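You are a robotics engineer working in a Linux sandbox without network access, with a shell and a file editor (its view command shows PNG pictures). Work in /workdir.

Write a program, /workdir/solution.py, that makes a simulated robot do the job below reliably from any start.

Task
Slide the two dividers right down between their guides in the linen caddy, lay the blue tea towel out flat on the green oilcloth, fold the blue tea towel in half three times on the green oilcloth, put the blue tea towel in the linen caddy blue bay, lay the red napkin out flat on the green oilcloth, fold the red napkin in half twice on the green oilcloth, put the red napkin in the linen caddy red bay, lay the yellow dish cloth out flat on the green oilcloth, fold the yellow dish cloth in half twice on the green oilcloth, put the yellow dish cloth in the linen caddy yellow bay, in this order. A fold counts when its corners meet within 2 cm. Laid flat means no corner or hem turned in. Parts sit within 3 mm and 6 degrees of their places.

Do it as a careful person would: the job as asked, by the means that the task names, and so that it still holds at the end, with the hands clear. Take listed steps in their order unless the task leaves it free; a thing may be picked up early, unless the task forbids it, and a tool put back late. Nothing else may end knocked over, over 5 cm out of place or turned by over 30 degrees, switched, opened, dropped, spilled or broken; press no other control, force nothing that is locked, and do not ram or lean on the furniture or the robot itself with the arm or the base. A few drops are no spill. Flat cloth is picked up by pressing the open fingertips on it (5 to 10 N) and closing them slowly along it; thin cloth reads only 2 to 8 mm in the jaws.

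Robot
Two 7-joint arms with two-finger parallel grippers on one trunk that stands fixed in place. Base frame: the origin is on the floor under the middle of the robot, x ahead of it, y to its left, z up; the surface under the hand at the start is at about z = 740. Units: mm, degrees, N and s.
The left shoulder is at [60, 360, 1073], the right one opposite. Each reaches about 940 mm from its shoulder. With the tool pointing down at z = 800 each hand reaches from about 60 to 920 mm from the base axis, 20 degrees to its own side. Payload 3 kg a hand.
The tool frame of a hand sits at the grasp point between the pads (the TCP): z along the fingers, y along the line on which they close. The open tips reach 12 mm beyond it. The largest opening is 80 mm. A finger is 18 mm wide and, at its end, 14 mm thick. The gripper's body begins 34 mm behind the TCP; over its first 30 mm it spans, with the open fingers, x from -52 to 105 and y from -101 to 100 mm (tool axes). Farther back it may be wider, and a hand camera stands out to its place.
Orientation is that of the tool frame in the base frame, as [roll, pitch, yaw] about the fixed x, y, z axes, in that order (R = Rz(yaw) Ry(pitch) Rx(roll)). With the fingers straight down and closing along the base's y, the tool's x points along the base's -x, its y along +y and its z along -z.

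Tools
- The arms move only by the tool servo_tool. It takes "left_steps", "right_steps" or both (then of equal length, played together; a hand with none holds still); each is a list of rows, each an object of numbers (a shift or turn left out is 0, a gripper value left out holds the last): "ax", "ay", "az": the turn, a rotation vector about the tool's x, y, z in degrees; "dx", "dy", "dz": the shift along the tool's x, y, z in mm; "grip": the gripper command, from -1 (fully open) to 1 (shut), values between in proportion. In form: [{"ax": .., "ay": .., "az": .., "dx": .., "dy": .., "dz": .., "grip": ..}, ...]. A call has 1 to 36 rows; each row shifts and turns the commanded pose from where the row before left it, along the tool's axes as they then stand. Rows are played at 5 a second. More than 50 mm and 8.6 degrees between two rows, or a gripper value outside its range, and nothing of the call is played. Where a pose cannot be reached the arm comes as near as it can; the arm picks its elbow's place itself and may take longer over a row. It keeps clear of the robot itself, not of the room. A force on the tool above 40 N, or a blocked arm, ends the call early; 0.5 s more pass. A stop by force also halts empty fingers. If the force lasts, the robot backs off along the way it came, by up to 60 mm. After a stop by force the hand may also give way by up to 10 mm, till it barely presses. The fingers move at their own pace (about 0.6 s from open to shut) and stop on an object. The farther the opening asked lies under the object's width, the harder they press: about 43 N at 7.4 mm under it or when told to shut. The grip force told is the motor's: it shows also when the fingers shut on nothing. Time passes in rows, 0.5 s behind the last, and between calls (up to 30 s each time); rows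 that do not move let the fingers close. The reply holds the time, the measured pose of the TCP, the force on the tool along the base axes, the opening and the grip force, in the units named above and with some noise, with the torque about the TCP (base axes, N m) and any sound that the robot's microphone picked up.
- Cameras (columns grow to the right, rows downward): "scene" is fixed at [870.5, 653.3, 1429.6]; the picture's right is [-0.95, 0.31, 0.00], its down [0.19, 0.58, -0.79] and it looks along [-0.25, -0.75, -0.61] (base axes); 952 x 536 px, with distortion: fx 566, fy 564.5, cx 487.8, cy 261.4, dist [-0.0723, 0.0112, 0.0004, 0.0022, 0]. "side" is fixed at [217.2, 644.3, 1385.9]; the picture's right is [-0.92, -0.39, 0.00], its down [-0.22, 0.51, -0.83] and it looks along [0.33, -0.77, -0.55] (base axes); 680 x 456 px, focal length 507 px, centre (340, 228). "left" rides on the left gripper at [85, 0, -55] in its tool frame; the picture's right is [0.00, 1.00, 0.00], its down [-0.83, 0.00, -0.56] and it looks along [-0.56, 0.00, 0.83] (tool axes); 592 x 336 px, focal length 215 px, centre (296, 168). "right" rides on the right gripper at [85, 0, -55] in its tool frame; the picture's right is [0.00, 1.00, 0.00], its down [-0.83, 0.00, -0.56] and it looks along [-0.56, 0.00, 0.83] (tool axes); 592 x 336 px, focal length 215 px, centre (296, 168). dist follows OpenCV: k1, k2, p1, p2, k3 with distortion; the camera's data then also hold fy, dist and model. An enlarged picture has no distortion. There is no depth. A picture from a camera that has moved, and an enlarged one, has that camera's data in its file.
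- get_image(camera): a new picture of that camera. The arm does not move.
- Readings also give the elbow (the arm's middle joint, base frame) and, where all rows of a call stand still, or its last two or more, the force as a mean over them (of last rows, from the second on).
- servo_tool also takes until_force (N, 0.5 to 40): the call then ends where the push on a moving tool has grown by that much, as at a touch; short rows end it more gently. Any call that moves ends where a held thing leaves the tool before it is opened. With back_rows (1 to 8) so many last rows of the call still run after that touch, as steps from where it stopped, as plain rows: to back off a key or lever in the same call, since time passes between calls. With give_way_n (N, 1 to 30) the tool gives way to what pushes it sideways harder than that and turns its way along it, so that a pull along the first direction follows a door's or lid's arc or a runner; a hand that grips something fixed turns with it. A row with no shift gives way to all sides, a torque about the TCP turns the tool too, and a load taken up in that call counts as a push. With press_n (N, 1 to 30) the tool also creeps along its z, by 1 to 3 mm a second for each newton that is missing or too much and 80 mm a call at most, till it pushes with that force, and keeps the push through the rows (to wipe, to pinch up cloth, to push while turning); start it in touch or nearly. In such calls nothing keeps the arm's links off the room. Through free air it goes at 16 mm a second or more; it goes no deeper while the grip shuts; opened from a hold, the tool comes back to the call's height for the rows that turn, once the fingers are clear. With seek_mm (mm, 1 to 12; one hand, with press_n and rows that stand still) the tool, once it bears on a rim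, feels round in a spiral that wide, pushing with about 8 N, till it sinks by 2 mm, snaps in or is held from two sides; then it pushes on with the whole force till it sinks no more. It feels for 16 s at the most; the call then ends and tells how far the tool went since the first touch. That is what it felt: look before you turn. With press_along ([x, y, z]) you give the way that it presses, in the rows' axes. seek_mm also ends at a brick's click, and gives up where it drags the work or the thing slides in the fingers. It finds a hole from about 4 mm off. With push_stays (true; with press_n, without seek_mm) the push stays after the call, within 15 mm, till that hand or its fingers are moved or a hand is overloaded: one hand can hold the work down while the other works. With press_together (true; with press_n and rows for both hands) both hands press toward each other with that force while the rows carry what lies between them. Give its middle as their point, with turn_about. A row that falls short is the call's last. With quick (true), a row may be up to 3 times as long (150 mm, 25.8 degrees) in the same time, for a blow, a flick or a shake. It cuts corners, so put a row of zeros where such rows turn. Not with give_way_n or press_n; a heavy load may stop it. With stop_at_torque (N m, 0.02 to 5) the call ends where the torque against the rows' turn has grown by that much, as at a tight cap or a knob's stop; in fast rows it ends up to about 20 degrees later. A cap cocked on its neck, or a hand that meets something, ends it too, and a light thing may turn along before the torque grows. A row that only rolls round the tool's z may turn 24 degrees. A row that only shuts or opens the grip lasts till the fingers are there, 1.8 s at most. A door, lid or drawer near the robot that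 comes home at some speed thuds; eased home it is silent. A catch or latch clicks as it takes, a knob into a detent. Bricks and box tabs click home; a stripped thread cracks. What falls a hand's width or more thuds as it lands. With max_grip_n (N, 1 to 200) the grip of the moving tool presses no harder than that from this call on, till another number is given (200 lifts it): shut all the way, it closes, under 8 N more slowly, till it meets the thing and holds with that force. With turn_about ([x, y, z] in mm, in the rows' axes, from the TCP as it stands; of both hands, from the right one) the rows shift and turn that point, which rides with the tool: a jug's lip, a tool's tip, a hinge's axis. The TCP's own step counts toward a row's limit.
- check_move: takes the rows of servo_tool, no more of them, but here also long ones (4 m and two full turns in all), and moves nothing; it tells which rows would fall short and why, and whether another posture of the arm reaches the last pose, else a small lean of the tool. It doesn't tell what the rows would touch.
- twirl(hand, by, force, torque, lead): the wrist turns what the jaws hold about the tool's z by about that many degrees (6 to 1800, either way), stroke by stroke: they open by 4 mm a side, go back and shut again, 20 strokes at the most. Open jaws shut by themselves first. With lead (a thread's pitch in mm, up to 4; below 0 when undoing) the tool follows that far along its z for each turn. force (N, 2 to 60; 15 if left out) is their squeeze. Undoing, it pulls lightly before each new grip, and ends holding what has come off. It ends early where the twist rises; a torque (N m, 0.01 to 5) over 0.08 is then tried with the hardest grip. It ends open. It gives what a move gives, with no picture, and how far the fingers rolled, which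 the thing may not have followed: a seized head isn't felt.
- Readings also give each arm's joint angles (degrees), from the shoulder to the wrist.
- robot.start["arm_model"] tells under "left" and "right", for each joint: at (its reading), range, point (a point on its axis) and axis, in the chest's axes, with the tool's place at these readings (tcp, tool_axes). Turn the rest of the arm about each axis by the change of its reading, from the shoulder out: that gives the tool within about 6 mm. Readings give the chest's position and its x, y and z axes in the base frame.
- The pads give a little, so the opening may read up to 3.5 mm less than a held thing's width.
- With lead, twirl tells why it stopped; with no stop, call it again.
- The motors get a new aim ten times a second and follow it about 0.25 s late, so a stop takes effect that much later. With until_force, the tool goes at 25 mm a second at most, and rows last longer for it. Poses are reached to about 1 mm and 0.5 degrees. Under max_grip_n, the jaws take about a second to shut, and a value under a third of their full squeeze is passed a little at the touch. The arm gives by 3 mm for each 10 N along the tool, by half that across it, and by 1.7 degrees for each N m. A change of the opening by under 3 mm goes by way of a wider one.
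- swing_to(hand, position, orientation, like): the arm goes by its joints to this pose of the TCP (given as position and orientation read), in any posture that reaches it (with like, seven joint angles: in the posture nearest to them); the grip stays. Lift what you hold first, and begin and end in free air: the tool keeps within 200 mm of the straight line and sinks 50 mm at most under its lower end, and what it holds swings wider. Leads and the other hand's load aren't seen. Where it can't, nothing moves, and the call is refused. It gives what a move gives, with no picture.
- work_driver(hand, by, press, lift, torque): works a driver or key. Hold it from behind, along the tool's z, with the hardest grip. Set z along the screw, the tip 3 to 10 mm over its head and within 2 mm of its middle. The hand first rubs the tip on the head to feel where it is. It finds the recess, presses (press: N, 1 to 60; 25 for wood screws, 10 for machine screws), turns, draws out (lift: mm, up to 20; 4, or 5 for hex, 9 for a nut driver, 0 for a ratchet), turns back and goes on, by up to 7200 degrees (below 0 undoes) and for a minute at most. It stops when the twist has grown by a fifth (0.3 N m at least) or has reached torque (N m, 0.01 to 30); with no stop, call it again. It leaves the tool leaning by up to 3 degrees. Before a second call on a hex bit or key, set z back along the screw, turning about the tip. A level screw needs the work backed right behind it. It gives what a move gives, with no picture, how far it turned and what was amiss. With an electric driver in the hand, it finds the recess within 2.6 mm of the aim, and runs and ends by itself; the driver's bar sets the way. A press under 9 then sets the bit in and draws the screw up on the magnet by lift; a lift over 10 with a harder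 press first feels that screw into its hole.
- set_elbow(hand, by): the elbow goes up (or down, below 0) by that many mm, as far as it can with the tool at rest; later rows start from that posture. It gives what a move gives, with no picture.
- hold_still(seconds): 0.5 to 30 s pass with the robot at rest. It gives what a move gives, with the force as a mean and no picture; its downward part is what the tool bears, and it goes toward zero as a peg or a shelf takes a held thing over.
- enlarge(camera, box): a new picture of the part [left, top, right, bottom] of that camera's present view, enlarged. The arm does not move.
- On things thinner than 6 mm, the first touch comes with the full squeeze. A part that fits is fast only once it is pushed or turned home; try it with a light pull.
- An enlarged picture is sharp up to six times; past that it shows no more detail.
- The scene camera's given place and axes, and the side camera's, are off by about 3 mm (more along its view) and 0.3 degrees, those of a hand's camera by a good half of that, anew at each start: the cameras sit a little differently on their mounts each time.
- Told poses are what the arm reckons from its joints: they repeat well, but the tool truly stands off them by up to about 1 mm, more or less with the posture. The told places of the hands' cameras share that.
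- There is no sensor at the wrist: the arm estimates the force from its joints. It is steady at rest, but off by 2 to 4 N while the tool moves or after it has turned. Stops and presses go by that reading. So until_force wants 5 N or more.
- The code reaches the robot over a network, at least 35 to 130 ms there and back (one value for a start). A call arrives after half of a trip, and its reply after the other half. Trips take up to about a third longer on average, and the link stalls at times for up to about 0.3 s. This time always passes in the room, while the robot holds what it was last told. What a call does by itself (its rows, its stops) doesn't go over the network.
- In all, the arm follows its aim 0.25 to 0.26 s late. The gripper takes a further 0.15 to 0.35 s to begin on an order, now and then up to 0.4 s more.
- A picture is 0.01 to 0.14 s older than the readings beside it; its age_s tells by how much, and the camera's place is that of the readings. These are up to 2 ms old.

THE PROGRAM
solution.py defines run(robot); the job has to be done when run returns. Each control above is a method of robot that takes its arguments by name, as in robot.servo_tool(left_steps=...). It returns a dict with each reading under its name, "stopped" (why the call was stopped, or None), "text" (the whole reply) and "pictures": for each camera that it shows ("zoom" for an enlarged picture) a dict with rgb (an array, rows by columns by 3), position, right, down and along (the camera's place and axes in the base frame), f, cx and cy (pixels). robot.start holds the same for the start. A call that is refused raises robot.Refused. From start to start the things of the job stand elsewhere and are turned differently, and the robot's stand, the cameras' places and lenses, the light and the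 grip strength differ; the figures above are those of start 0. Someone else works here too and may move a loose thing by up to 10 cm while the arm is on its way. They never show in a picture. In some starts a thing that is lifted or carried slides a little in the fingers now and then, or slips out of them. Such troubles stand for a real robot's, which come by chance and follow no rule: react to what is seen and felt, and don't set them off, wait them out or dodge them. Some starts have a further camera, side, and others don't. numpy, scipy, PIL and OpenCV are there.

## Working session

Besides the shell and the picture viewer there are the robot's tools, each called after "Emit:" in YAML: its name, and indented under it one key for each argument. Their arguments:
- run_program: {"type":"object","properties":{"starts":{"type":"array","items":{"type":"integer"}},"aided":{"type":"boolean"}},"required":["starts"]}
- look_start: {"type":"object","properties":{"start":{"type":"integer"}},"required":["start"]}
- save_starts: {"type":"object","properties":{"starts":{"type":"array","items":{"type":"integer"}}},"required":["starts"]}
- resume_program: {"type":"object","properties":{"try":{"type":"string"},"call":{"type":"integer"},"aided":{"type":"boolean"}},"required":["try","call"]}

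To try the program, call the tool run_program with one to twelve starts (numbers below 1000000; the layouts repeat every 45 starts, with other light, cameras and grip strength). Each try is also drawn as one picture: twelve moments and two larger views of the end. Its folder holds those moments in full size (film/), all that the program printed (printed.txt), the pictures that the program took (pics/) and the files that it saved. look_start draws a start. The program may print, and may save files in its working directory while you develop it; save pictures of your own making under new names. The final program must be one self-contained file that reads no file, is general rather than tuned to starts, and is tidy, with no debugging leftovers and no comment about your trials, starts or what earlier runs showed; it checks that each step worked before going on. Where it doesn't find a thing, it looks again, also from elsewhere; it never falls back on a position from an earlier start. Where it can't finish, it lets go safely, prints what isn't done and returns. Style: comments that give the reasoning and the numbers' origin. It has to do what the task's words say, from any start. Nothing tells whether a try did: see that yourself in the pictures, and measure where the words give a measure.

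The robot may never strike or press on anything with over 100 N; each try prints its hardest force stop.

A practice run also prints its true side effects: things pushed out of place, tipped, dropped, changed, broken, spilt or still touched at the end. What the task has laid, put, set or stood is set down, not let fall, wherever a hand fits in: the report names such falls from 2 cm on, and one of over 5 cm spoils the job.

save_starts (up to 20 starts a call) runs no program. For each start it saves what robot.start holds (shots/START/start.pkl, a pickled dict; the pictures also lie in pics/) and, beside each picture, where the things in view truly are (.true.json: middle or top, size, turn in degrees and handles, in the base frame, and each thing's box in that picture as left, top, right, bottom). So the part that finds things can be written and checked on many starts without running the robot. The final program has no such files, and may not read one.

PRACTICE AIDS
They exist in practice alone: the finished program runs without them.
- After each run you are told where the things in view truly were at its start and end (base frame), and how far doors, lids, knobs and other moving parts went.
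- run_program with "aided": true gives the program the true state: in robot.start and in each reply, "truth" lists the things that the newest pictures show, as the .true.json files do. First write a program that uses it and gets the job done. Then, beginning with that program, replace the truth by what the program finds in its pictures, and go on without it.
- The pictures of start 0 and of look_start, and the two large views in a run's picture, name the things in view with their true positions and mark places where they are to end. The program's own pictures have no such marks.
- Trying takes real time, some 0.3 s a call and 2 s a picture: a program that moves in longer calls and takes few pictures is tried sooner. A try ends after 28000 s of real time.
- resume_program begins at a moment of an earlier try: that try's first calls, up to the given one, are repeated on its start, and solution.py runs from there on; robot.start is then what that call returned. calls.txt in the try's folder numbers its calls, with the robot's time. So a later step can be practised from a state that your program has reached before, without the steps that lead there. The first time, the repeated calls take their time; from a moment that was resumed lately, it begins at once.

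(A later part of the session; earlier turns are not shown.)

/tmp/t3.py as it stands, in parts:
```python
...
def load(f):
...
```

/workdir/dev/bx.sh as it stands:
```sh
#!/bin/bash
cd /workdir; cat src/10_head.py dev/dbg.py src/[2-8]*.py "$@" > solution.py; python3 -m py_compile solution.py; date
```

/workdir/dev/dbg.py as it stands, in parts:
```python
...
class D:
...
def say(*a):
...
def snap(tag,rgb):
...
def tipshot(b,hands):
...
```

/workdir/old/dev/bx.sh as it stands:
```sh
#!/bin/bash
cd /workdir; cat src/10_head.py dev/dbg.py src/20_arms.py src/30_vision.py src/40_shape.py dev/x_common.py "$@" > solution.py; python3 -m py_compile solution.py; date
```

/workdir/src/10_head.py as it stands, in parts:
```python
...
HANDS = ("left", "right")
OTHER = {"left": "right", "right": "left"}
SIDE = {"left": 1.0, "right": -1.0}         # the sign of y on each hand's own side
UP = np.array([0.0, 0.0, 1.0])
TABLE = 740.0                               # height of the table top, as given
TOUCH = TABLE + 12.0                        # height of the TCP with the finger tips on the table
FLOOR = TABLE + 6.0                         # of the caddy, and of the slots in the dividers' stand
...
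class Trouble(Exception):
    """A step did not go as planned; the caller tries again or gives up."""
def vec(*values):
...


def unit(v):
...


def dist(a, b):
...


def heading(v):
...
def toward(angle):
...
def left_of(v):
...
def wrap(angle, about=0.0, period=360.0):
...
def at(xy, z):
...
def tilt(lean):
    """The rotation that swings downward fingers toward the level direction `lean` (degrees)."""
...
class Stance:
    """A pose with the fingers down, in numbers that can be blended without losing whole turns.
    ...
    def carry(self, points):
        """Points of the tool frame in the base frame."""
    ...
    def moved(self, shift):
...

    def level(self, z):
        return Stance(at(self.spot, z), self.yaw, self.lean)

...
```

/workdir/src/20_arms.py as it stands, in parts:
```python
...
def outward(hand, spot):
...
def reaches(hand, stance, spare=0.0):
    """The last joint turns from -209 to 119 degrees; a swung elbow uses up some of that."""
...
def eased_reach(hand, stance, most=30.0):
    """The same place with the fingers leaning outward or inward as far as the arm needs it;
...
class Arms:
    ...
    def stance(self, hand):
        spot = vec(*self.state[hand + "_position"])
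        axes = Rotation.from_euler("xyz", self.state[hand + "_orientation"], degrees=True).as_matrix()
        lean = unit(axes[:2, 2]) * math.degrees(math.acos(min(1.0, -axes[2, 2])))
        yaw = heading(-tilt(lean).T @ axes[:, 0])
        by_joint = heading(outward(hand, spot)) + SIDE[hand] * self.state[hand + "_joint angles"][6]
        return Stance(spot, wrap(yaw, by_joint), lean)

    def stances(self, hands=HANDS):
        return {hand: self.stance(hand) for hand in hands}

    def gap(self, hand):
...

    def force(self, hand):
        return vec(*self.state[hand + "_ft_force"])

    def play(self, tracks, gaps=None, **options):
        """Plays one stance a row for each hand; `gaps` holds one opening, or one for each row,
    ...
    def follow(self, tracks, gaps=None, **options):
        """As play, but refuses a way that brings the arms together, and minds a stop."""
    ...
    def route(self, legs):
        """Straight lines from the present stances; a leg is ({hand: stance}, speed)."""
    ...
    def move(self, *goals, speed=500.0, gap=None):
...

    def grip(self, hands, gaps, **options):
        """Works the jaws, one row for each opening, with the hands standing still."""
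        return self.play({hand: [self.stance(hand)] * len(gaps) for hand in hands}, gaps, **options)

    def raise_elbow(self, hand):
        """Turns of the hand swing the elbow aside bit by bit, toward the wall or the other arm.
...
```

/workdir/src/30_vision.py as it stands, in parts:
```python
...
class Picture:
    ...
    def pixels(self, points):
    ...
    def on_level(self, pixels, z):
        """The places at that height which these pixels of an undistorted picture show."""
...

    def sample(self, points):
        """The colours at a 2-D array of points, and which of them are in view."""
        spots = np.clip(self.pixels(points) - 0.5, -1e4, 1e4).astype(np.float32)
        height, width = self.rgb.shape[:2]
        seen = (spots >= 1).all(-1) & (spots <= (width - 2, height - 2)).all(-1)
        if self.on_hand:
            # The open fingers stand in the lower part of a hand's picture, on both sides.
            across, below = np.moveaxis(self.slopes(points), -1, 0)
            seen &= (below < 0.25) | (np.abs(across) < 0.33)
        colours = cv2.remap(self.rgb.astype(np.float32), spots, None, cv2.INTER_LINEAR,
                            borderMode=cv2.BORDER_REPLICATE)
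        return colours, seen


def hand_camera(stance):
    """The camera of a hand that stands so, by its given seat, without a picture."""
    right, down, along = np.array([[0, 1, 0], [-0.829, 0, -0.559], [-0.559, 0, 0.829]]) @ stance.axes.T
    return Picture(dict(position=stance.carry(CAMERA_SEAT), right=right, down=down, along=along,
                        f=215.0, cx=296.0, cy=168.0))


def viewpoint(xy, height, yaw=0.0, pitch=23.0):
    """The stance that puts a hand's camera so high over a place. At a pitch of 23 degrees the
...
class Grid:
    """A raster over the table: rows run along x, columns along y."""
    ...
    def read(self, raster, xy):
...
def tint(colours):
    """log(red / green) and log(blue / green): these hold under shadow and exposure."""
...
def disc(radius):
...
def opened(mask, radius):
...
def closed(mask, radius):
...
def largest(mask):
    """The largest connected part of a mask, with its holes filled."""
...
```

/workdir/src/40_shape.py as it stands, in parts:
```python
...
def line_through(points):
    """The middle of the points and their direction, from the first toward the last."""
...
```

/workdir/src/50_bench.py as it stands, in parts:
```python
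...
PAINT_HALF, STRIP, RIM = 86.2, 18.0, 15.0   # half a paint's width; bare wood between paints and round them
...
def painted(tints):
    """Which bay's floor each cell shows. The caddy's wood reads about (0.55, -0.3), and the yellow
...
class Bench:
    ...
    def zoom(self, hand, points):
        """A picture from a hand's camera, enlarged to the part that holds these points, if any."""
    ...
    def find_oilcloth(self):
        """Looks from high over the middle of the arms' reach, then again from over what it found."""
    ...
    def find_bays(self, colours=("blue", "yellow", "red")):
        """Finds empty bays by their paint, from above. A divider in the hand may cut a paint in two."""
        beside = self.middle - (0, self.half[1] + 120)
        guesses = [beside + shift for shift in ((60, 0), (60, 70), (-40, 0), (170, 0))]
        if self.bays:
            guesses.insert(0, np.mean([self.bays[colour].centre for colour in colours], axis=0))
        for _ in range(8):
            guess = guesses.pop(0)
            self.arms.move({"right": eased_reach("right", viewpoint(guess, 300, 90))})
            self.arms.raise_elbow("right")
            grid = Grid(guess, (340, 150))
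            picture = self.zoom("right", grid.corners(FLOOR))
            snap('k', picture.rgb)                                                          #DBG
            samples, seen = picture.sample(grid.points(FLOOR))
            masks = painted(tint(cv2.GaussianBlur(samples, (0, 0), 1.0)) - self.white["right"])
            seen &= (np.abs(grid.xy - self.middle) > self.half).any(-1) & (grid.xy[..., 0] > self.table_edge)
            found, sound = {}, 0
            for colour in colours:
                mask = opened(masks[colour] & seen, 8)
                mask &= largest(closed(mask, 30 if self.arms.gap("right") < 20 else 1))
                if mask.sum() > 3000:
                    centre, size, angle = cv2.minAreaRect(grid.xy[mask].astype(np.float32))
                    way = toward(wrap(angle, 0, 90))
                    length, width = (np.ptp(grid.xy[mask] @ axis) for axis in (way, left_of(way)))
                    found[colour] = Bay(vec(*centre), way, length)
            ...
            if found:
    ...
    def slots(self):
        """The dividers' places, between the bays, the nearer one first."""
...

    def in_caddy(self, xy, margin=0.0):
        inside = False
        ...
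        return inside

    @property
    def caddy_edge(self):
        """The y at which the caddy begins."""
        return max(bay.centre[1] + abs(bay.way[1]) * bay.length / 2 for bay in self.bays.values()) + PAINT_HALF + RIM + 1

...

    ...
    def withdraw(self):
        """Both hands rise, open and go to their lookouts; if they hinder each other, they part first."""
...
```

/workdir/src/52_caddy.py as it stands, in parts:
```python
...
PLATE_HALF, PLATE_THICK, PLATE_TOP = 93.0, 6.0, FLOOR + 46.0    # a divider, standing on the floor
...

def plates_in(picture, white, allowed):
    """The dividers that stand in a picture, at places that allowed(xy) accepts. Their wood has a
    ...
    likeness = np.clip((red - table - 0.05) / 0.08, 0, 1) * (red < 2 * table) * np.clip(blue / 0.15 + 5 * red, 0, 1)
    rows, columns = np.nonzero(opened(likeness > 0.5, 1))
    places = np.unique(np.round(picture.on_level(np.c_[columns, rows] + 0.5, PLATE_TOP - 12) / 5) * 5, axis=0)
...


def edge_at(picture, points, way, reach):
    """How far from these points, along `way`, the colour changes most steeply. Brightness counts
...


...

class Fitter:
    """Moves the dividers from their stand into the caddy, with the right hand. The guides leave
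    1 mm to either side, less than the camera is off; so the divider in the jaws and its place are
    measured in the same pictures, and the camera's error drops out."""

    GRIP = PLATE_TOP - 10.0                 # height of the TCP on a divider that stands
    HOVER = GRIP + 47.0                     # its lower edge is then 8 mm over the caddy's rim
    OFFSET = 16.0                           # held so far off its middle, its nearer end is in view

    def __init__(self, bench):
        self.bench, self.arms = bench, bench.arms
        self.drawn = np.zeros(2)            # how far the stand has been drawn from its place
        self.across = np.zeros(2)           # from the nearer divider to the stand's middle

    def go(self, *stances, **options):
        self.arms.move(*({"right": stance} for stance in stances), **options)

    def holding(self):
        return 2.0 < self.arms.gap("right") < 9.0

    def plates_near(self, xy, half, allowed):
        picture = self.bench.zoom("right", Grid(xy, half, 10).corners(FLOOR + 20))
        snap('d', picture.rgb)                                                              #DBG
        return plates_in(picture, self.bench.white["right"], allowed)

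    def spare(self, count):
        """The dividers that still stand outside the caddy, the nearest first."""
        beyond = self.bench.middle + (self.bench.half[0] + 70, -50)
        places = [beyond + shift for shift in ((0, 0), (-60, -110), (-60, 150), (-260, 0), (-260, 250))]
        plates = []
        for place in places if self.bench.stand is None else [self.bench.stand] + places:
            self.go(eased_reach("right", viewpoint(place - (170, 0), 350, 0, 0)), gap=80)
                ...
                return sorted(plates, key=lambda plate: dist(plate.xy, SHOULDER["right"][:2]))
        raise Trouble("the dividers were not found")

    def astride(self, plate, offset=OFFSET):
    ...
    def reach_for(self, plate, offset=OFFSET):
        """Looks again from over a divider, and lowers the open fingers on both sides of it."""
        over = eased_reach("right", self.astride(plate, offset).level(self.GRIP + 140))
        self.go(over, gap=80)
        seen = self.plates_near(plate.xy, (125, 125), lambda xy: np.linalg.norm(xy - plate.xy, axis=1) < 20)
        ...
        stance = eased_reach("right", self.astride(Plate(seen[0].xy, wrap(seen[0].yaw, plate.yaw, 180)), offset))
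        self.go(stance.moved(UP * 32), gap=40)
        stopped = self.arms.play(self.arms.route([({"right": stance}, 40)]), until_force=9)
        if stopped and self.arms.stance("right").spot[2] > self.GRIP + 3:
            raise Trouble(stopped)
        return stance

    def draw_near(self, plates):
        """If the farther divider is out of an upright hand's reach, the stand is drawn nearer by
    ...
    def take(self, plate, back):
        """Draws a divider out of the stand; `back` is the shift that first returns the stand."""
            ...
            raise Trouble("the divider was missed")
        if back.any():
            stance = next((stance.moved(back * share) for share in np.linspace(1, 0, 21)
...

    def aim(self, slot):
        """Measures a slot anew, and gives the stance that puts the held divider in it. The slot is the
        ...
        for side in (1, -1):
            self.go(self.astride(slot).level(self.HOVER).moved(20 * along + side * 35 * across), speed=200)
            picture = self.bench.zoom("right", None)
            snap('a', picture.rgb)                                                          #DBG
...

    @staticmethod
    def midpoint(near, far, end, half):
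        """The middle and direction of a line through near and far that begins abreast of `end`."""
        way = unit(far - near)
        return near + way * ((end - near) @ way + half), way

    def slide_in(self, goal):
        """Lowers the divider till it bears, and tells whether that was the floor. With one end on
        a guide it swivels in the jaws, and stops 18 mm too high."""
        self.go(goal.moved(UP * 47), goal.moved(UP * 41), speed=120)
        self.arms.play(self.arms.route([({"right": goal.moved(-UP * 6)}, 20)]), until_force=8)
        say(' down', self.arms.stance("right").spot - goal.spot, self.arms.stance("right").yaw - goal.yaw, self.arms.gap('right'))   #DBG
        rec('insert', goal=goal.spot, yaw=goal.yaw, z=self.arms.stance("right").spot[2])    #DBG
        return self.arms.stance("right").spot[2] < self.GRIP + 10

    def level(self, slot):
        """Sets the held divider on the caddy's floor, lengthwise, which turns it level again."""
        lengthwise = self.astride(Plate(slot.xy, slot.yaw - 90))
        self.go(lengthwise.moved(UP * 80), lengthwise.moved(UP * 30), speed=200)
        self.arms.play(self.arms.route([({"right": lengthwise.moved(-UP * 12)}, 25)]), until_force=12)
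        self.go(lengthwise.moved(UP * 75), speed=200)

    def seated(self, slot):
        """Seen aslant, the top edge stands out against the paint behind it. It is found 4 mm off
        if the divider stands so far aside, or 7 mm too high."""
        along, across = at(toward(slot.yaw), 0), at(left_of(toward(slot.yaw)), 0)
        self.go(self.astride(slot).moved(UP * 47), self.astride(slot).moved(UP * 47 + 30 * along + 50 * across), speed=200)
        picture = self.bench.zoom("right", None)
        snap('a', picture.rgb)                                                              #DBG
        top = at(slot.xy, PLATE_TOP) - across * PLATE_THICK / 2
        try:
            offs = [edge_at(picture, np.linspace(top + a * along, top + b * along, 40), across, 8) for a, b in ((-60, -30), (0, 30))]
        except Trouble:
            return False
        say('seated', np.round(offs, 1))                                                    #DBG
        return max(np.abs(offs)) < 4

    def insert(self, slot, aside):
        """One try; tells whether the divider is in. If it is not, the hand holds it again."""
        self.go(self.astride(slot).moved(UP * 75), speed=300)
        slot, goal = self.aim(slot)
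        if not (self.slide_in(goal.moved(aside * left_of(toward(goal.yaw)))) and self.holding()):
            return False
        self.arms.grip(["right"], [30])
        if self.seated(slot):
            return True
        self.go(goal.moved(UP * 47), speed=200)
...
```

View /workdir/view/a.png

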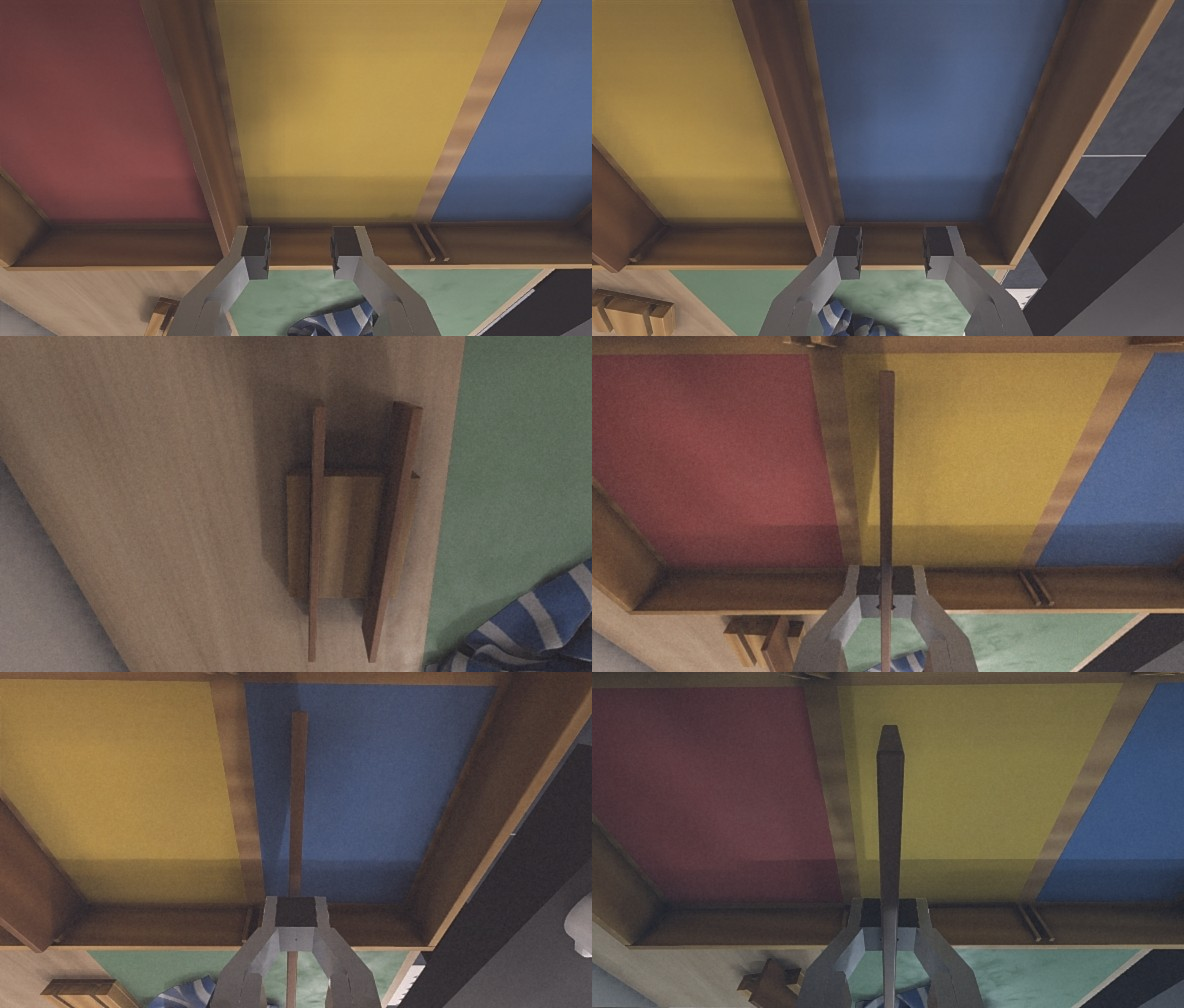

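```bash
cd /workdir && python3 - <<'E'
p='src/10_head.py'; s=open(p).read()
s=s.replace('''    @property
    def xy(self):
        return self.spot[:2]
''','''    @staticmethod
    def of(spot, axes, about):
        """The stance with these tool axes whose yaw is nearest to `about`."""
        lean = unit(axes[:2, 2]) * math.degrees(math.acos(min(1.0, -axes[2, 2])))
        return Stance(spot, wrap(heading(-tilt(lean).T @ axes[:, 0]), about), lean)

    @property
    def xy(self):
        return self.spot[:2]
''')
s=s.replace('''    def level(self, z):''','''    def drawn_back(self, distance):
        return self.moved(-distance * self.axes[:, 2])

    def level(self, z):''')
open(p,'w').write(s)
p='src/20_arms.py'; s=open(p).read()
a=s.index("        lean = unit(axes[:2, 2])"); b=s.index("    def stances(self")
s=s[:a]+'''        return Stance.of(spot, axes, heading(outward(hand, spot)) + SIDE[hand] * self.state[hand + "_joint angles"][6])

'''+s[b:]
s=s.replace('''    def force(self, hand):
        return vec(*self.state[hand + "_ft_force"])
''','''    def loaded(self, hand):
        """The jaws squeeze, and something keeps them apart."""
        return self.state[hand + "_grasp_force"] > 5 and self.gap(hand) > 0.9

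    def force(self, hand):                                                                  #DBG
        return vec(*self.state[hand + "_ft_force"])                                         #DBG
''')
s=s.replace('''    def grip(self, hands''','''    def feel(self, hand, goal, force, speed=25.0):
        """Goes slowly toward a stance till something bears on the hand; returns how far it fell short."""
        self.play(self.route([({hand: goal}, speed)]), until_force=force)
        return dist(self.stance(hand).spot, goal.spot)

    def grip(self, hands''')
open(p,'w').write(s)
p='src/30_vision.py'; s=open(p).read()
s=s.replace('''    def sample(self, points):''','''    def silhouette(self, corners):
        """The pixels that a convex body with these corners covers."""
        outline = cv2.convexHull(np.int32(np.clip(self.pixels(corners) - 0.5, -1e4, 1e4) * 16))
        return cv2.fillConvexPoly(np.zeros(self.rgb.shape[:2], np.uint8), outline, 1, shift=4) > 0

    def sample(self, points):''')
s=s.replace('''def hand_camera(stance):''','''def block(middle, half, yaw=0.0, pitch=0.0, roll=0.0):
    """The corners of a box."""
    corners = np.array(list(itertools.product((-1, 1), repeat=3))) * half
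    return middle + Rotation.from_euler("ZYX", (yaw, pitch, roll), degrees=True).apply(corners)


def hand_camera(stance):''')
open(p,'w').write(s)
p='src/50_bench.py'; s=open(p).read()
s=s.replace('"""Finds empty bays by their paint, from above. A divider in the hand may cut a paint in two."""','"""Finds empty bays by their paint, from above."""')
s=s.replace('''                mask = opened(masks[colour] & seen, 8)
                mask &= largest(closed(mask, 30 if self.arms.gap("right") < 20 else 1))
''','''                mask = largest(opened(masks[colour] & seen, 8))
''')
open(p,'w').write(s)

p='src/52_caddy.py'; s=open(p).read()
a=s.index("def plates_in("); b=s.index("    rows, columns = np.nonzero(opened(likeness > 0.5, 1))")
s=s[:a]+'''def woodiness(picture, white):
    """From 0 to 1 for each pixel. The dividers' wood has a red tint of 0.54 to 0.75, which is 0.12
    or more above the table's."""
    tints = tint(cv2.GaussianBlur(picture.rgb.astype(np.float32), (0, 0), 0.8)) - white
    red, blue = np.moveaxis(tints, -1, 0)
    table = np.median(np.r_[red[(red > 0.3) & (red < 0.55) & (blue > -0.15)], 0.43])
    likeness = np.clip((red - table - 0.05) / 0.08, 0, 1) * (red < 2 * table) * np.clip(blue / 0.15 + 5 * red, 0, 1)
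    return np.float32(likeness * ~np.any(list(painted(tints).values()), axis=0))


def plates_in(picture, white, allowed):
    """The dividers that stand in a picture, at places that allowed(xy) accepts."""
    likeness = woodiness(picture, white)
'''+s[b:]
s=s.replace('''def edge_at(''','''def stray_in(pictures, evidence):
    """The pose (x, y, z, yaw, pitch, roll) of a divider that lies anyhow, or None. `evidence` is 1 at
    pixels that show unexplained wood, -1 where there is none, and 0 where other wood is known to be."""
    def sums(pose):
        masks = [picture.silhouette(block(pose[:3], (PLATE_HALF, 23, PLATE_THICK / 2), *pose[3:])) for picture in pictures]
        return np.sum([(cv2.mean(values, mask.view(np.uint8))[0] * mask.sum(), mask.sum()) for values, mask in zip(evidence, masks)], axis=0)

    guesses = []
    for picture, values in zip(pictures, evidence):
        rows, columns = np.nonzero(largest(opened(values > 0.3, 1)))
        for z in np.arange(TABLE + 4, TABLE + 60, 9) if len(rows) > 60 else ():
            middle, way = line_through(picture.on_level(np.c_[columns, rows] + 0.5, z))
            guesses += [np.r_[middle, z, heading(way), 0, roll] for roll in (0, 45, 90, 135)]
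    fits = []
    for pose in sorted(guesses, key=lambda pose: -sums(pose)[0])[:5]:
        for step in (2.0, 1.0):
            simplex = pose + np.vstack([np.zeros(6), step * np.diag((5, 5, 5, 3, 4, 12))])
            pose = optimize.minimize(lambda p: -sums(p)[0], pose, method="Nelder-Mead",
                                     options=dict(initial_simplex=simplex, xatol=0.3, fatol=5, maxfev=300)).x
        fits.append((*sums(pose), pose))
    if fits:
        score, area, pose = max(fits, key=lambda fit: fit[0])
        dbg_stray(pictures, evidence, pose, score, area)                                    #DBG
        if score > 0.35 * area > 0:
            return pose
    return None


def edge_at(''')
a=s.index("class Fitter:"); b=s.index("    def spare(self")
s=s[:a]+'''class Fitter:
    """Moves the dividers from their stand into the caddy, with the right hand. The guides leave
    1 mm to either side, less than the camera is off; so the divider in the jaws and its place are
    measured in the same pictures, and the camera's error drops out."""

    GRIP = PLATE_TOP - 10.0                 # height of the TCP on a divider that stands
    HOVER = GRIP + 47.0                     # its lower edge is then 8 mm over the caddy's rim
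    OFFSET = 16.0                           # held so far off its middle, its nearer end is in view

    def __init__(self, bench):
        self.bench, self.arms = bench, bench.arms
        self.drawn = np.zeros(2)            # how far the stand has been drawn from its place
        self.across = np.zeros(2)           # from the nearer divider to the stand's middle
        self.astray = False                 # a divider has left the stand and is not yet in its slot
        self.filled = []                    # the slots that have their dividers
        self.misses = 0                     # how often this divider has met a guide

    def go(self, *stances, **options):
        self.arms.move(*({"right": stance} for stance in stances), **options)

    def holding(self, hand="right"):
        return self.arms.loaded(hand) and 2.0 < self.arms.gap(hand) < 9.0

    def plates_near(self, xy, half, allowed):
        picture = self.bench.zoom("right", Grid(xy, half, 10).corners(FLOOR + 20))
        snap('d', picture.rgb)                                                              #DBG
        return plates_in(picture, self.bench.white["right"], allowed)

    # ----- out of the stand

'''+s[b:]
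s=s.replace('''        """Looks again from over a divider, and lowers the open fingers on both sides of it."""
        over = eased_reach("right", self.astride(plate, offset).level(self.GRIP + 140))
        self.go(over, gap=80)''','''        """Looks again from beside a divider, and lowers the open fingers on both sides of it."""
        beside = 90 * left_of(toward(plate.yaw))
        self.go(eased_reach("right", self.astride(plate, offset).moved(beside).level(self.GRIP + 140)), gap=80)''')
s=s.replace('''        self.go(stance.moved(UP * 32), gap=40)
        stopped = self.arms.play(self.arms.route([({"right": stance}, 40)]), until_force=9)
        if stopped and self.arms.stance("right").spot[2] > self.GRIP + 3:
            raise Trouble(stopped)
''','''        self.go(eased_reach("right", stance.moved(UP * 60)), stance.moved(UP * 32), gap=40)
        if self.arms.feel("right", stance, 9, 40) > 4:
            raise Trouble("a finger came down on something")
''')
a=s.index("        if back.any():"); b=s.index("    def aim(self")
s=s[:a]+'''        self.astray = True
        if back.any():
            stance = next((stance.moved(back * share) for share in np.linspace(1, 0, 21)
                           if reaches("right", stance.moved(back * share), 4)), stance)
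            self.go(stance, speed=60)
        return stance.xy + self.OFFSET * toward(stance.yaw)

    def fetch(self, count):
        """Takes the farther divider first, so that the nearer one can put the stand back."""
        for _ in range(3):
            plates = self.spare(count)
            if count == 2:
                self.across = (plates[-1].xy - plates[0].xy) / 2
            self.bench.stand = plates[0].xy + self.across
            shift = self.draw_near(plates)
            if not shift.any():
                place = self.take(plates[-1], -self.drawn if count == 1 else np.zeros(2))
                if count == 1:
                    self.bench.stand, self.drawn = place + self.across, self.drawn + place - plates[0].xy
                return
            self.drawn, self.bench.stand = self.drawn + shift, self.bench.stand + shift
        raise Trouble("the stand does not come nearer")

    # ----- into the caddy

'''+s[b:]
s=s.replace('''            self.go(self.astride(slot).level(self.HOVER).moved(20 * along + side * 35 * across), speed=200)
''','''            view = self.astride(slot).level(self.HOVER).moved(20 * along + side * 35 * across)
            legs = self.lifting() + [({"right": view.moved(UP * 28)}, 350)] if side > 0 else []
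            dbg_drop(self, legs, view)                                                      #DBG
            self.arms.follow(self.arms.route(legs + [({"right": view}, 200)]))
''')
s=s.replace('''    def aim(self''','''    def lifting(self, hand="right"):
        """The legs that take a hand straight up, slowly for the depth of the stand's slots."""
        now = self.arms.stance(hand)
        top = max(now.spot[2] + 30, self.GRIP + 75)
        return [({hand: now.moved(UP * 24)}, 80), ({hand: eased_reach(hand, now.level(top))}, 200)]

    def aim(self''')
a=s.index("    def slide_in(self")
s=s[:a]+'''    def slide_in(self, goal):
        """Lowers the divider till it bears, and tells whether that was the floor. With one end on
        a guide it swivels in the jaws, and stops 15 to 18 mm too high."""
        self.go(goal.moved(UP * 47), goal.moved(UP * 41), speed=120)
        short = self.arms.feel("right", goal.moved(-UP * 6), 8, 20) - 6
        say(' down', self.arms.stance("right").spot - goal.spot, self.arms.stance("right").yaw - goal.yaw, self.arms.gap('right'))   #DBG
        return short < 10 and self.holding()

    def seated(self, slot):
        """Seen aslant, a divider hides the paint behind it up to its top edge. That is found 13 mm
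        off if it stands beside its guides, or 24 mm too high; the camera's error makes up to 3 mm."""
        along, across = at(toward(slot.yaw), 0), at(left_of(toward(slot.yaw)), 0)
        self.go(self.astride(slot).moved(UP * 47), self.astride(slot).moved(UP * 47 + 30 * along + 50 * across), speed=200)
        picture = self.bench.zoom("right", None)
        snap('a', picture.rgb)                                                              #DBG
        steps = np.linspace(-12, 12, 49)
        points = at(slot.xy, PLATE_TOP) + np.linspace(-60, 30, 90)[:, None, None] * along + (steps[:, None] - PLATE_THICK / 2) * across
        colours = picture.sample(points)[0].reshape(3, 30, -1, 3).mean(1)
        paint = np.any(list(painted(tint(colours) - self.bench.white["right"]).values()), axis=0)
        offs = np.ptp(steps) * (paint.mean(1) - 0.5)
        say('seated', np.round(offs, 1))                                                    #DBG
        return np.abs(offs).max() < 6

    def insert(self, slot):
        """One try; tells whether the divider is in. From the third on it is aimed a little aside."""
        slot, goal = self.aim(slot)
        aside = (0, 0, 0.6, -0.6, 1.1, -1.1)[self.misses % 6]
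        if not self.slide_in(goal.moved(aside * left_of(toward(goal.yaw)))):
            self.misses += 1
            return False
        self.arms.grip(["right"], [30])
        if not self.seated(slot):
            return False
        self.filled.append(slot)
        return True

    # ----- after a miss or a slip

    def evidence(self, picture):
        """See stray_in. Known wood: the caddy but for its paints, the stand and the dividers in them."""
        bench, bays = self.bench, sorted(self.bench.bays.values(), key=lambda bay: bay.centre[0])
        yaw = bench.slots()[0].yaw - 90
        first, last = (bay.centre + way * toward(yaw) * bay.length / 2 for bay, way in ((bays[0], -1), (bays[-1], 1)))
        middle, half = (first + last) / 2, vec(dist(first, last) / 2, PAINT_HALF)
        paint = np.any([picture.silhouette(block(at(bay.centre, FLOOR), (bay.length / 2 - 4, PAINT_HALF - 4, 0), yaw)) for bay in bays], axis=0)
        paint &= picture.silhouette(block(at(middle, FLOOR + 40), at(half + 2, 0), yaw))
        known = picture.silhouette(block(at(middle, TABLE + 23), at(half + RIM + 5, 24), yaw)) & ~paint
        for slot in self.filled:
            known |= picture.silhouette(block(at(slot.xy, FLOOR + 23), (PLATE_HALF, 7, 25), slot.yaw))
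        known |= picture.silhouette(block(at(bench.stand, TABLE + 10), (52, 62, 12), heading(self.across)))
        if not self.filled:
            known |= picture.silhouette(block(at(bench.stand - self.across, FLOOR + 23), (9, PLATE_HALF + 8, 26), heading(self.across)))
        # Beyond the table's near edge, the caddy and the oilcloth's left edge are other things.
        low, high = vec(bench.table_edge + 5, middle[1] - 130), vec(bench.table_edge + 800, bench.middle[1] + 140)
        known |= ~picture.silhouette(block(at((low + high) / 2, TABLE), at((high - low) / 2, 0)))
        values = 2 * woodiness(picture, bench.white["right"]) - 1
        return np.where(known, np.minimum(values, 0), values)

    def find_stray(self, last_seen):
        """Looks from two sides at the place where the hand was, then all along its way."""
        caddy = np.mean([bay.centre for bay in self.bench.bays.values()], axis=0)
        places = [last_seen, self.bench.stand, (self.bench.stand + caddy) / 2, caddy, self.bench.middle - (60, 60)]
        for _ in range(7):
            place, pictures = places.pop(0), []
            for shift in ((-75, -20), (75, 30)):
                self.go(eased_reach("right", viewpoint(np.maximum(place + shift, caddy - (240, 0)), 340, 90)), gap=80)
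                self.arms.raise_elbow("right")
                pictures.append(self.bench.zoom("right", Grid(place, (250, 160), 10).corners(FLOOR + 20)))
            pose = stray_in(pictures, [self.evidence(picture) for picture in pictures])
            if pose is not None:
                if dist(pose[:2], place) < 70:
                    return pose
                places.insert(0, pose[:2])
            if not places:
                break
        self.astray = False
        raise Trouble("the divider that slipped was not found")

    def retrieve(self, last_seen):
        """Grips a stray divider across, however it lies. Tells whether it is now held as out of the
        stand; one that lay flat is passed to the left hand, which can stand it up."""
        pose = self.find_stray(last_seen)
        axis, _, normal = Rotation.from_euler("ZYX", pose[3:], degrees=True).as_matrix().T
        axis *= np.sign(axis[:2] @ toward(70))
        upright, yaw = abs(normal[2]) < 0.35, wrap(heading(axis), 70)
        stance = Stance(pose[:3] + (13 * UP - self.OFFSET * axis if upright else 3 * UP - 35 * axis), yaw)
        if not (self.bench.in_caddy(stance.xy) or self.bench.fits("right", stance)):
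            stance = Stance(stance.spot, yaw, -10 * toward(yaw))        # lifts the camera over the caddy's rim
        stance = eased_reach("right", stance)
        self.go(eased_reach("right", stance.level(self.GRIP + 90)), stance.level(self.GRIP + 50), gap=34 if upright else 62)
        if self.arms.feel("right", stance, 9, 40) > 12:
            self.nudge(pose)
            return False
        self.arms.grip(["right"], [0, 0])
        say('retrieve', self.arms.gap('right'), self.arms.stance('right').spot - stance.spot)   #DBG
        if 40 < self.arms.gap("right") < 50:
            held = self.arms.stance("right")
            self.pass_over((pose[:3] - held.spot) @ held.axes, axis @ held.axes)
        return self.holding() and upright and abs(axis[2]) < 0.05 and not stance.lean.any()

    def nudge(self, pose):
        """Where a finger finds no room beside a divider, the shut fingers press on it and slide it
        toward the middle of the caddy, or of the oilcloth."""
        goal = self.bench.bays["yellow"].centre - (30, 0) if self.bench.in_caddy(pose[:2]) else self.bench.middle
        across = left_of(toward(pose[3]))
        stance = eased_reach("right", Stance(pose[:3] + 10 * UP, wrap(pose[3], 70, 180)))
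        say('NUDGE')                                                                        #DBG
        self.arms.follow(self.arms.route(self.lifting()))
        self.go(stance.level(self.GRIP + 60), gap=0)
        self.arms.feel("right", stance, 6, 40)
        self.arms.feel("right", self.arms.stance("right").moved(across * np.sign(across @ (goal - pose[:2])) * 25), 15)

    def pass_over(self, middle, axis):
        """The right hand holds a divider by its long edges; `middle` and `axis` are in its tool frame.
        Both hands lean by 45 degrees, and the left one takes the upper edge 90 mm farther along."""
        giving = Stance(vec(self.bench.middle[0] - 100, -20, TABLE + 140), 0, (0, 45))
        self.arms.follow(self.arms.route(self.lifting() + [({"right": giving}, 300)]))
        giving = self.arms.stance("right")
        middle, along, down = giving.carry(middle), unit(giving.axes @ (axis * (1, 0, 1))), -giving.axes[:, 1]
        taking = Stance.of(middle + 55 * along - 13 * down, np.c_[along, np.cross(down, along), down], -180)
        self.arms.move({"left": taking.drawn_back(130)}, {"left": taking.drawn_back(35)}, speed=350, gap=50)
        tipshot(self.bench, ['left'])                                                       #DBG
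        if self.arms.feel("left", taking, 9, 40) > 8:
            raise Trouble("the left hand met the divider")
        self.arms.grip(["left"], [20, 0, 0])
        say('pass', self.arms.gap('left'), self.arms.gap('right'), self.arms.force('left'))  #DBG
        if self.holding("left"):
            self.arms.grip(["right"], [66])

    def free_hands(self):
        """What a hand still holds is stood on the near part of the oilcloth; pressed down there, it
        swivels level. Returns where the divider was last."""
        carrier = next((hand for hand in HANDS if self.arms.loaded(hand)), None)
        place = self.arms.stance("right").xy
        for hand in HANDS:
            if hand != carrier and self.arms.stance(hand).spot[2] < TABLE + 200:
                self.arms.move({hand: eased_reach(hand, self.arms.stance(hand).drawn_back(70))}, speed=200)
        if carrier:
            place = self.bench.middle - (self.bench.half[0] - 55, 0)
            self.arms.move({OTHER[carrier]: self.bench.aside(OTHER[carrier])})
            over = Stance(at(place + (0, 55 if carrier == "left" else -self.OFFSET), self.GRIP + 75), -90 * SIDE[carrier])
            self.arms.follow(self.arms.route(self.lifting(carrier) + [({carrier: over}, 300), ({carrier: over.level(TABLE + 70)}, 200)]))
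            self.arms.feel(carrier, over.level(TOUCH), 10)
            self.arms.grip([carrier], np.linspace(self.arms.gap(carrier), min(80, self.arms.gap(carrier) + 30), 4))
            self.arms.move({carrier: over}, speed=150)
        if dist(self.arms.stance("left").spot, self.bench.aside("left").spot) > 10:
            self.arms.move({"left": self.bench.aside("left")}, gap=80)
        if carrier:
            self.bench.find_bays()
        return place

    def fit_both(self):
        for number in (1, 0):
            self.astray, self.misses = False, 0
            for _ in range(14):
                try:
                    last_seen = self.free_hands()
                    if not self.astray:
                        self.fetch(number + 1)
                    elif not self.retrieve(last_seen):
                        continue
                    if self.insert(self.bench.slots()[number]):
                        break
                except Trouble as trouble:
                    say('FIT', trouble)                                                     #DBG
            else:
                self.free_hands()
                raise Trouble("a divider could not be put in")
'''
s=s.replace('''        raise Trouble("the dividers were not found")''','''        self.astray = self.across.any()
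        raise Trouble("the dividers were not found")''')
open(p,'w').write(s)
E
cat >> dev/dbg.py <<'E'
def dividers(): return [t for t in D.truth or [] if t['name']=='divider']
def dbg_stray(pictures,evidence,pose,score,area):
    ims=[]
    for p,e in zip(pictures,evidence):
        im=p.rgb.copy(); m=p.silhouette(block(pose[:3],(93,23,3),*pose[3:])); im[m&~(cv2.erode(m.astype(np.uint8),disc(1))>0)]=(0,255,0); ims.append(np.vstack([im,np.dstack([np.uint8(127+127*e)]*3)]))
    snap('y',np.hstack(ims)); t=min(dividers(),key=lambda t:dist(t['centre'],pose[:3]),default=None)
    say('stray',D.k,pose,f'{score:.0f}/{area:.0f}={score/max(area,1):.2f}',t and (np.round(t['centre']),t.get('size'),t.get('turn_deg',t.get('turn'))))
    pickle.dump(dict(p=[(p.__dict__) for p in pictures],e=evidence),open(f'stray{D.k:03d}.pkl','wb'))
D.drops=0
def dbg_drop(f,legs,view):
    if D.drops<=0 or getattr(D,'dropped',None)==len(f.filled): return
    if not legs or D.rng.random()<0.55:
        D.drops-=1; D.dropped=len(f.filled); tr=f.arms.route(legs+[({'right':view},200)])['right']; k=D.rng.integers(3 if legs else 0,len(tr)); say('DROP at',tr[k].spot)
        f.arms.play({'right':tr[:k+2]},[0]*k+[22]*len(tr[k:k+2])); raise Trouble('dropped on purpose')
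E
python3 - <<'E'
import json,glob
f=sorted(glob.glob('/workdir/shots/*/pics/*scene*.true.json'))[0]; print([t for t in (lambda j:j if isinstance(j,list) else j.get('things',j))(json.load(open(f))) if 'divider' in t['name']])
E
cat > dev/e19.py <<'E'
def main(robot):
    b=Bench(robot); D.truth=robot.start.get('truth'); b.find_oilcloth(); say('oil',b.middle,b.half,b.white,'edge',b.table_edge-b.middle[0]); D.drops=DROPS
    b.arms.move({'left':b.aside('left')}); b.find_bays(); say('slots',[(s.xy-b.middle,round(s.yaw,2)) for s in b.slots()],b.caddy_edge-b.middle[1])
    Fitter(b).fit_both(); say('DONE stand',b.stand); b.withdraw()
def run(robot):
    try: main(robot)
    except Exception: say(traceback.format_exc())
DROPS=2
E
dev/bx.sh dev/e19.py
```

```text
[{'name': 'divider', 'centre': [848.0, -209.0, 769.0], 'size': [186.0, 6.0, 46.0], 'yaw': 127.0, 'tilt': 0, 'foot_top_z': [746.0, 792.0], 'box': [315, 246, 391, 302]}, {'name': 'divider', 'centre': [888.0, -179.0, 769.0], 'size': [186.0, 6.0, 46.0], 'yaw': 127.0, 'tilt': 0, 'foot_top_z': [746.0, 792.0], 'box': [294, 260, 371, 317]}]
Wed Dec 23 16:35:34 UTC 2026
```

Emit:
run_program:
  starts: [21,16]
  aided: true

```text
start 21: the program ran to its end; ended at 105 s after 85 calls; force stops 0; side effects: none; picture: runs/049_start21/film.png
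truly, at the start (base frame, mm): divider middle [737.0, -182.0, 769.0], turned 115.0 degrees; divider middle [783.0, -161.0, 769.0], turned 115.0 degrees; blue tea towel middle [543.0, -86.0, 759.0], its own corners [[506.0, -220.0, 741.0], [495.0, -91.0, 741.0], [531.0, 3.0, 741.0], [699.0, -84.0, 742.0]], 31% lying open; green oilcloth top [521.0, -90.0, 740.0], turned 90.0 degrees; linen caddy blue bay top [426.0, -445.0, 746.0], turned 90.0 degrees; red napkin middle [449.0, 225.0, 757.0], its own corners [[456.0, 135.0, 741.0], [545.0, 235.0, 767.0], [465.0, 358.0, 762.0], [364.0, 179.0, 741.0]], 33% lying open; linen caddy red bay top [764.0, -445.0, 746.0], turned 90.0 degrees; yellow dish cloth middle [717.0, 257.0, 756.0], its own corners [[811.0, 267.0, 749.0], [755.0, 297.0, 741.0], [644.0, 250.0, 742.0], [735.0, 147.0, 741.0]], 26% lying open; linen caddy yellow bay top [586.0, -445.0, 746.0], turned 90.0 degrees; linen caddy middle [604.0, -445.0, 762.0], turned -90.0 degrees; green baguette pizza middle [516.0, 461.0, 761.0], turned 88.0 degrees; divider stand middle [760.0, -172.0, 750.0], turned 115.0 degrees; serving board middle [516.0, 495.0, 746.0], turned 90.0 degrees; red baguette pizza middle [516.0, 529.0, 761.0], turned 93.0 degrees
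truly, at the end (base frame, mm):

start 16: the program ran to its end; ended at 128 s after 105 calls; force stops 0; side effects: none; picture: runs/049_start16/film.png
truly, at the start (base frame, mm): divider middle [772.0, -115.0, 769.0], turned 88.0 degrees; divider middle [822.0, -117.0, 769.0], turned 88.0 degrees; blue tea towel middle [593.0, -131.0, 760.0], its own corners [[551.0, -251.0, 748.0], [540.0, -155.0, 741.0], [622.0, -43.0, 741.0], [694.0, -155.0, 743.0]], 24% lying open; green oilcloth top [521.0, -140.0, 740.0], turned 90.0 degrees; linen caddy blue bay top [426.0, -495.0, 746.0], turned 90.0 degrees; red napkin middle [440.0, 146.0, 757.0], its own corners [[445.0, 92.0, 741.0], [522.0, 170.0, 781.0], [449.0, 272.0, 741.0], [340.0, 132.0, 741.0]], 30% lying open; linen caddy red bay top [764.0, -495.0, 746.0], turned 90.0 degrees; yellow dish cloth middle [739.0, 181.0, 754.0], its own corners [[842.0, 221.0, 744.0], [796.0, 224.0, 741.0], [665.0, 151.0, 741.0], [771.0, 78.0, 742.0]], 34% lying open; linen caddy yellow bay top [586.0, -495.0, 746.0], turned 90.0 degrees; green baguette pizza middle [516.0, 411.0, 761.0], turned 88.0 degrees; linen caddy middle [604.0, -495.0, 762.0], turned -90.0 degrees; serving board middle [516.0, 445.0, 746.0], turned 90.0 degrees; red baguette pizza middle [516.0, 479.0, 761.0], turned 93.0 degrees; divider stand middle [797.0, -116.0, 750.0], turned 88.0 degrees
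truly, at the end (base frame, mm): divider middle [767.0, -117.0, 769.0], turned 89.0 degrees; divider middle [375.0, -141.0, 763.0], turned 90.0 degrees; blue tea towel middle [593.0, -131.0, 760.0], its own corners [[551.0, -251.0, 747.0], [540.0, -155.0, 741.0], [622.0, -43.0, 741.0], [694.0, -155.0, 743.0]], 24% lying open; green oilcloth top [521.0, -140.0, 740.0], turned 90.0 degrees; linen caddy blue bay top [426.0, -495.0, 746.0], turned 90.0 degrees; red napkin middle [440.0, 146.0, 757.0], its own corners [[445.0, 92.0, 741.0], [522.0, 170.0, 781.0], [449.0, 272.0, 741.0], [340.0, 132.0, 741.0]], 30% lying open; linen caddy red bay top [764.0, -495.0, 746.0], turned 90.0 degrees; yellow dish cloth middle [739.0, 181.0, 754.0], its own corners [[842.0, 221.0, 744.0], [796.0, 224.0, 741.0], [665.0, 151.0, 741.0], [771.0, 78.0, 742.0]], 34% lying open; linen caddy yellow bay top [586.0, -495.0, 746.0], turned 90.0 degrees; green baguette pizza middle [516.0, 411.0, 761.0], turned 88.0 degrees; red baguette pizza middle [516.0, 479.0, 761.0], turned 93.0 degrees; serving board middle [516.0, 445.0, 746.0], turned 90.0 degrees; pizza box left front ear middle [398.0, 631.0, 741.0], turned to -0.0 degrees (shut 90.0, open 0.0); pizza box inner wall middle [516.0, 571.0, 741.0], turned to -0.0 degrees (shut 90.0, open 0.0); pizza box wall top middle [516.0, 600.0, 741.0], turned to -0.0 degrees (shut 90.0, open 0.0); pizza box front wall middle [516.0, 630.0, 741.0], turned to -0.0 degrees (shut 90.0, open 0.0)
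truly, parts that move: pizza box inner wall turns from 90 (shut) to 0 (open) degrees: -0 at the start, -0 to -0 on the way, -0 at the end; pizza box wall top turns from 90 (shut) to 0 (open) degrees: -0 at the start, -0 to -0 on the way, -0 at the end; pizza box front wall turns from 90 (shut) to 0 (open) degrees: -0 at the start, -0 to -0 on the way, -0 at the end; pizza box left front ear turns from 90 (shut) to 0 (open) degrees: -0 at the start, -0 to -0 on the way, -0 at the end
```

```bash
cd /workdir; for s in 21 16; do echo "== $s"; grep -v -E "elbow|bay |plate|aim|oil|slots|pull" runs/049_start$s/log.txt | cut -c1-175 | sed 's/ r=[0-9]*//' | head -32; done
```

```text
== 21
[15 t=17] DROP at [ 669.6 -441.   829.1]
[16 t=18] FIT dropped on purpose
[21 t=21] stray 5 [ 683.1 -435.3  778.5   86.5  -14.8   50.1] 6308/16573=0.38 (array([ 677., -431.,  770.]), [186.0, 6.0, 46.0], None)
[24 t=28] retrieve 45.6 [-0.5 -0.3 -1.1]
[29 t=41] pass 6.5 45.2 [3.  1.2 0. ]
[44 t=64] stray 8 [373.6 -87.1 754.4  90.4   0.2 101.2] 372/5664=0.07 None
[52 t=72] stray 9 [ 368.7 -163.2  786.8   78.3   10.5  186.2] 428/1015=0.42 None
[56 t=76] stray 10 [373.4 -85.4 752.1  90.4   0.5 100.7] 80/4481=0.02 None
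[66 t=86] stray 11 [370.9 -84.6 755.4  90.7   0.7 105.6] -710/6314=-0.11 None
[66 t=86] FIT the divider that slipped was not found
[80 t=100] FIT the dividers were not found
[83 t=104] FIT the arms would meet
[85 t=105] FIT the arms would meet
[85 t=105] FIT the arms would meet
[85 t=105] FIT the arms would meet
[85 t=105] FIT the arms would meet
[85 t=105] FIT the arms would meet
[85 t=105] FIT the arms would meet
[85 t=105] FIT the arms would meet
[85 t=105] FIT the arms would meet
[85 t=105] FIT the arms would meet
[85 t=105] Traceback (most recent call last):
  File "solution.py", line 2023, in run
    try: main(robot)
         ~~~~^^^^^^^
  File "solution.py", line 2021, in main
    Fitter(b).fit_both(); say('DONE stand',b.stand); b.withdraw()
    ~~~~~~~~~~~~~~~~~~^^
  File "solution.py", line 1372, in fit_both
    raise Trouble("a divider could not be put in")
<run_path>.Trouble: a divider could not be put in

== 16
[25 t=29] DROP at [ 757.2 -250.3  857. ]
[26 t=32] FIT dropped on purpose
[31 t=36] stray 6 [ 729.3 -259.4  741.8   90.8    1.   164.1] 13652/15773=0.87 (array([ 727., -260.,  743.]), [186.0, 6.0, 46.0], None)
[34 t=45] retrieve 45.0 [-0.7 -0.8  8.7]
[39 t=58] pass 5.6 45.0 [ 0.3 -1.5 -0.5]
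[54 t=81] stray 9 [ 371.6 -139.5  756.5   89.9    0.3  102.6] -188/5478=-0.03 (array([ 375., -141.,  763.]), [186.0, 6.0, 46.0], None)
[62 t=91] stray 10 [ 937.9 -544.9  761.7  129.4    8.9   77.3] 0/149=0.00 (array([ 767., -117.,  769.]), [186.0, 6.0, 46.0], None)
[66 t=94] stray 11 [ 853.1 -567.6  751.9   21.5   -7.4   64.2] -191/2649=-0.07 (array([ 767., -117.,  769.]), [186.0, 6.0, 46.0], None)
[70 t=98] stray 12 [ 283.2 -170.1  594.6   91.1    3.1  102.4] -18/2589=-0.01 (array([ 375., -141.,  763.]), [186.0, 6.0, 46.0], None)
[70 t=98] FIT the divider that slipped was not found
[82 t=112] FIT the dividers were not found
[85 t=116] FIT the arms would meet
[87 t=117] FIT the arms would meet
[91 t=119] FIT the arms would meet
[93 t=120] FIT the arms would meet
[95 t=121] FIT the arms would meet
[99 t=123] FIT the arms would meet
[102 t=125] SHORT {'right': (array([503. , 465.4, 996.2]), 90.0, array([14.2,  3.4]), array([353.9, 414.7, 996.1]), [70.8, 65.5, 1.1, 28.3, -9.9, 77.8, -17.5])}
[102 t=125] FIT an arm fell short
[103 t=126] SHORT {'right': (array([354.4, 451.5, 996.2]), 90.0, array([10.2,  5.2]), array([353.8, 414.7, 996.2]), [70.8, 65.5, 1.1, 28.3, -9.9, 77.8, -17.5])}
[103 t=126] FIT an arm fell short
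[104 t=127] SHORT {'right': (array([354.4, 451.5, 996.2]), 90.0, array([10.2,  5.2]), array([353.8, 414.7, 996.2]), [70.8, 65.5, 1.1, 28.3, -9.9, 77.8, -17.5])}
[104 t=127] FIT an arm fell short
[105 t=128] SHORT {'right': (array([354.4, 451.5, 996.2]), 90.0, array([10.2,  5.2]), array([353.8, 414.7, 996.2]), [70.8, 65.5, 1.1, 28.3, -9.9, 77.8, -17.5])}
[105 t=128] FIT an arm fell short
[105 t=128] Traceback (most recent call last):
  File "solution.py", line 2023, in run
    try: main(robot)
         ~~~~^^^^^^^
  File "solution.py", line 2021, in main
    Fitter(b).fit_both(); say('DONE stand',b.stand); b.withdraw()
    ~~~~~~~~~~~~~~~~~~^^
```

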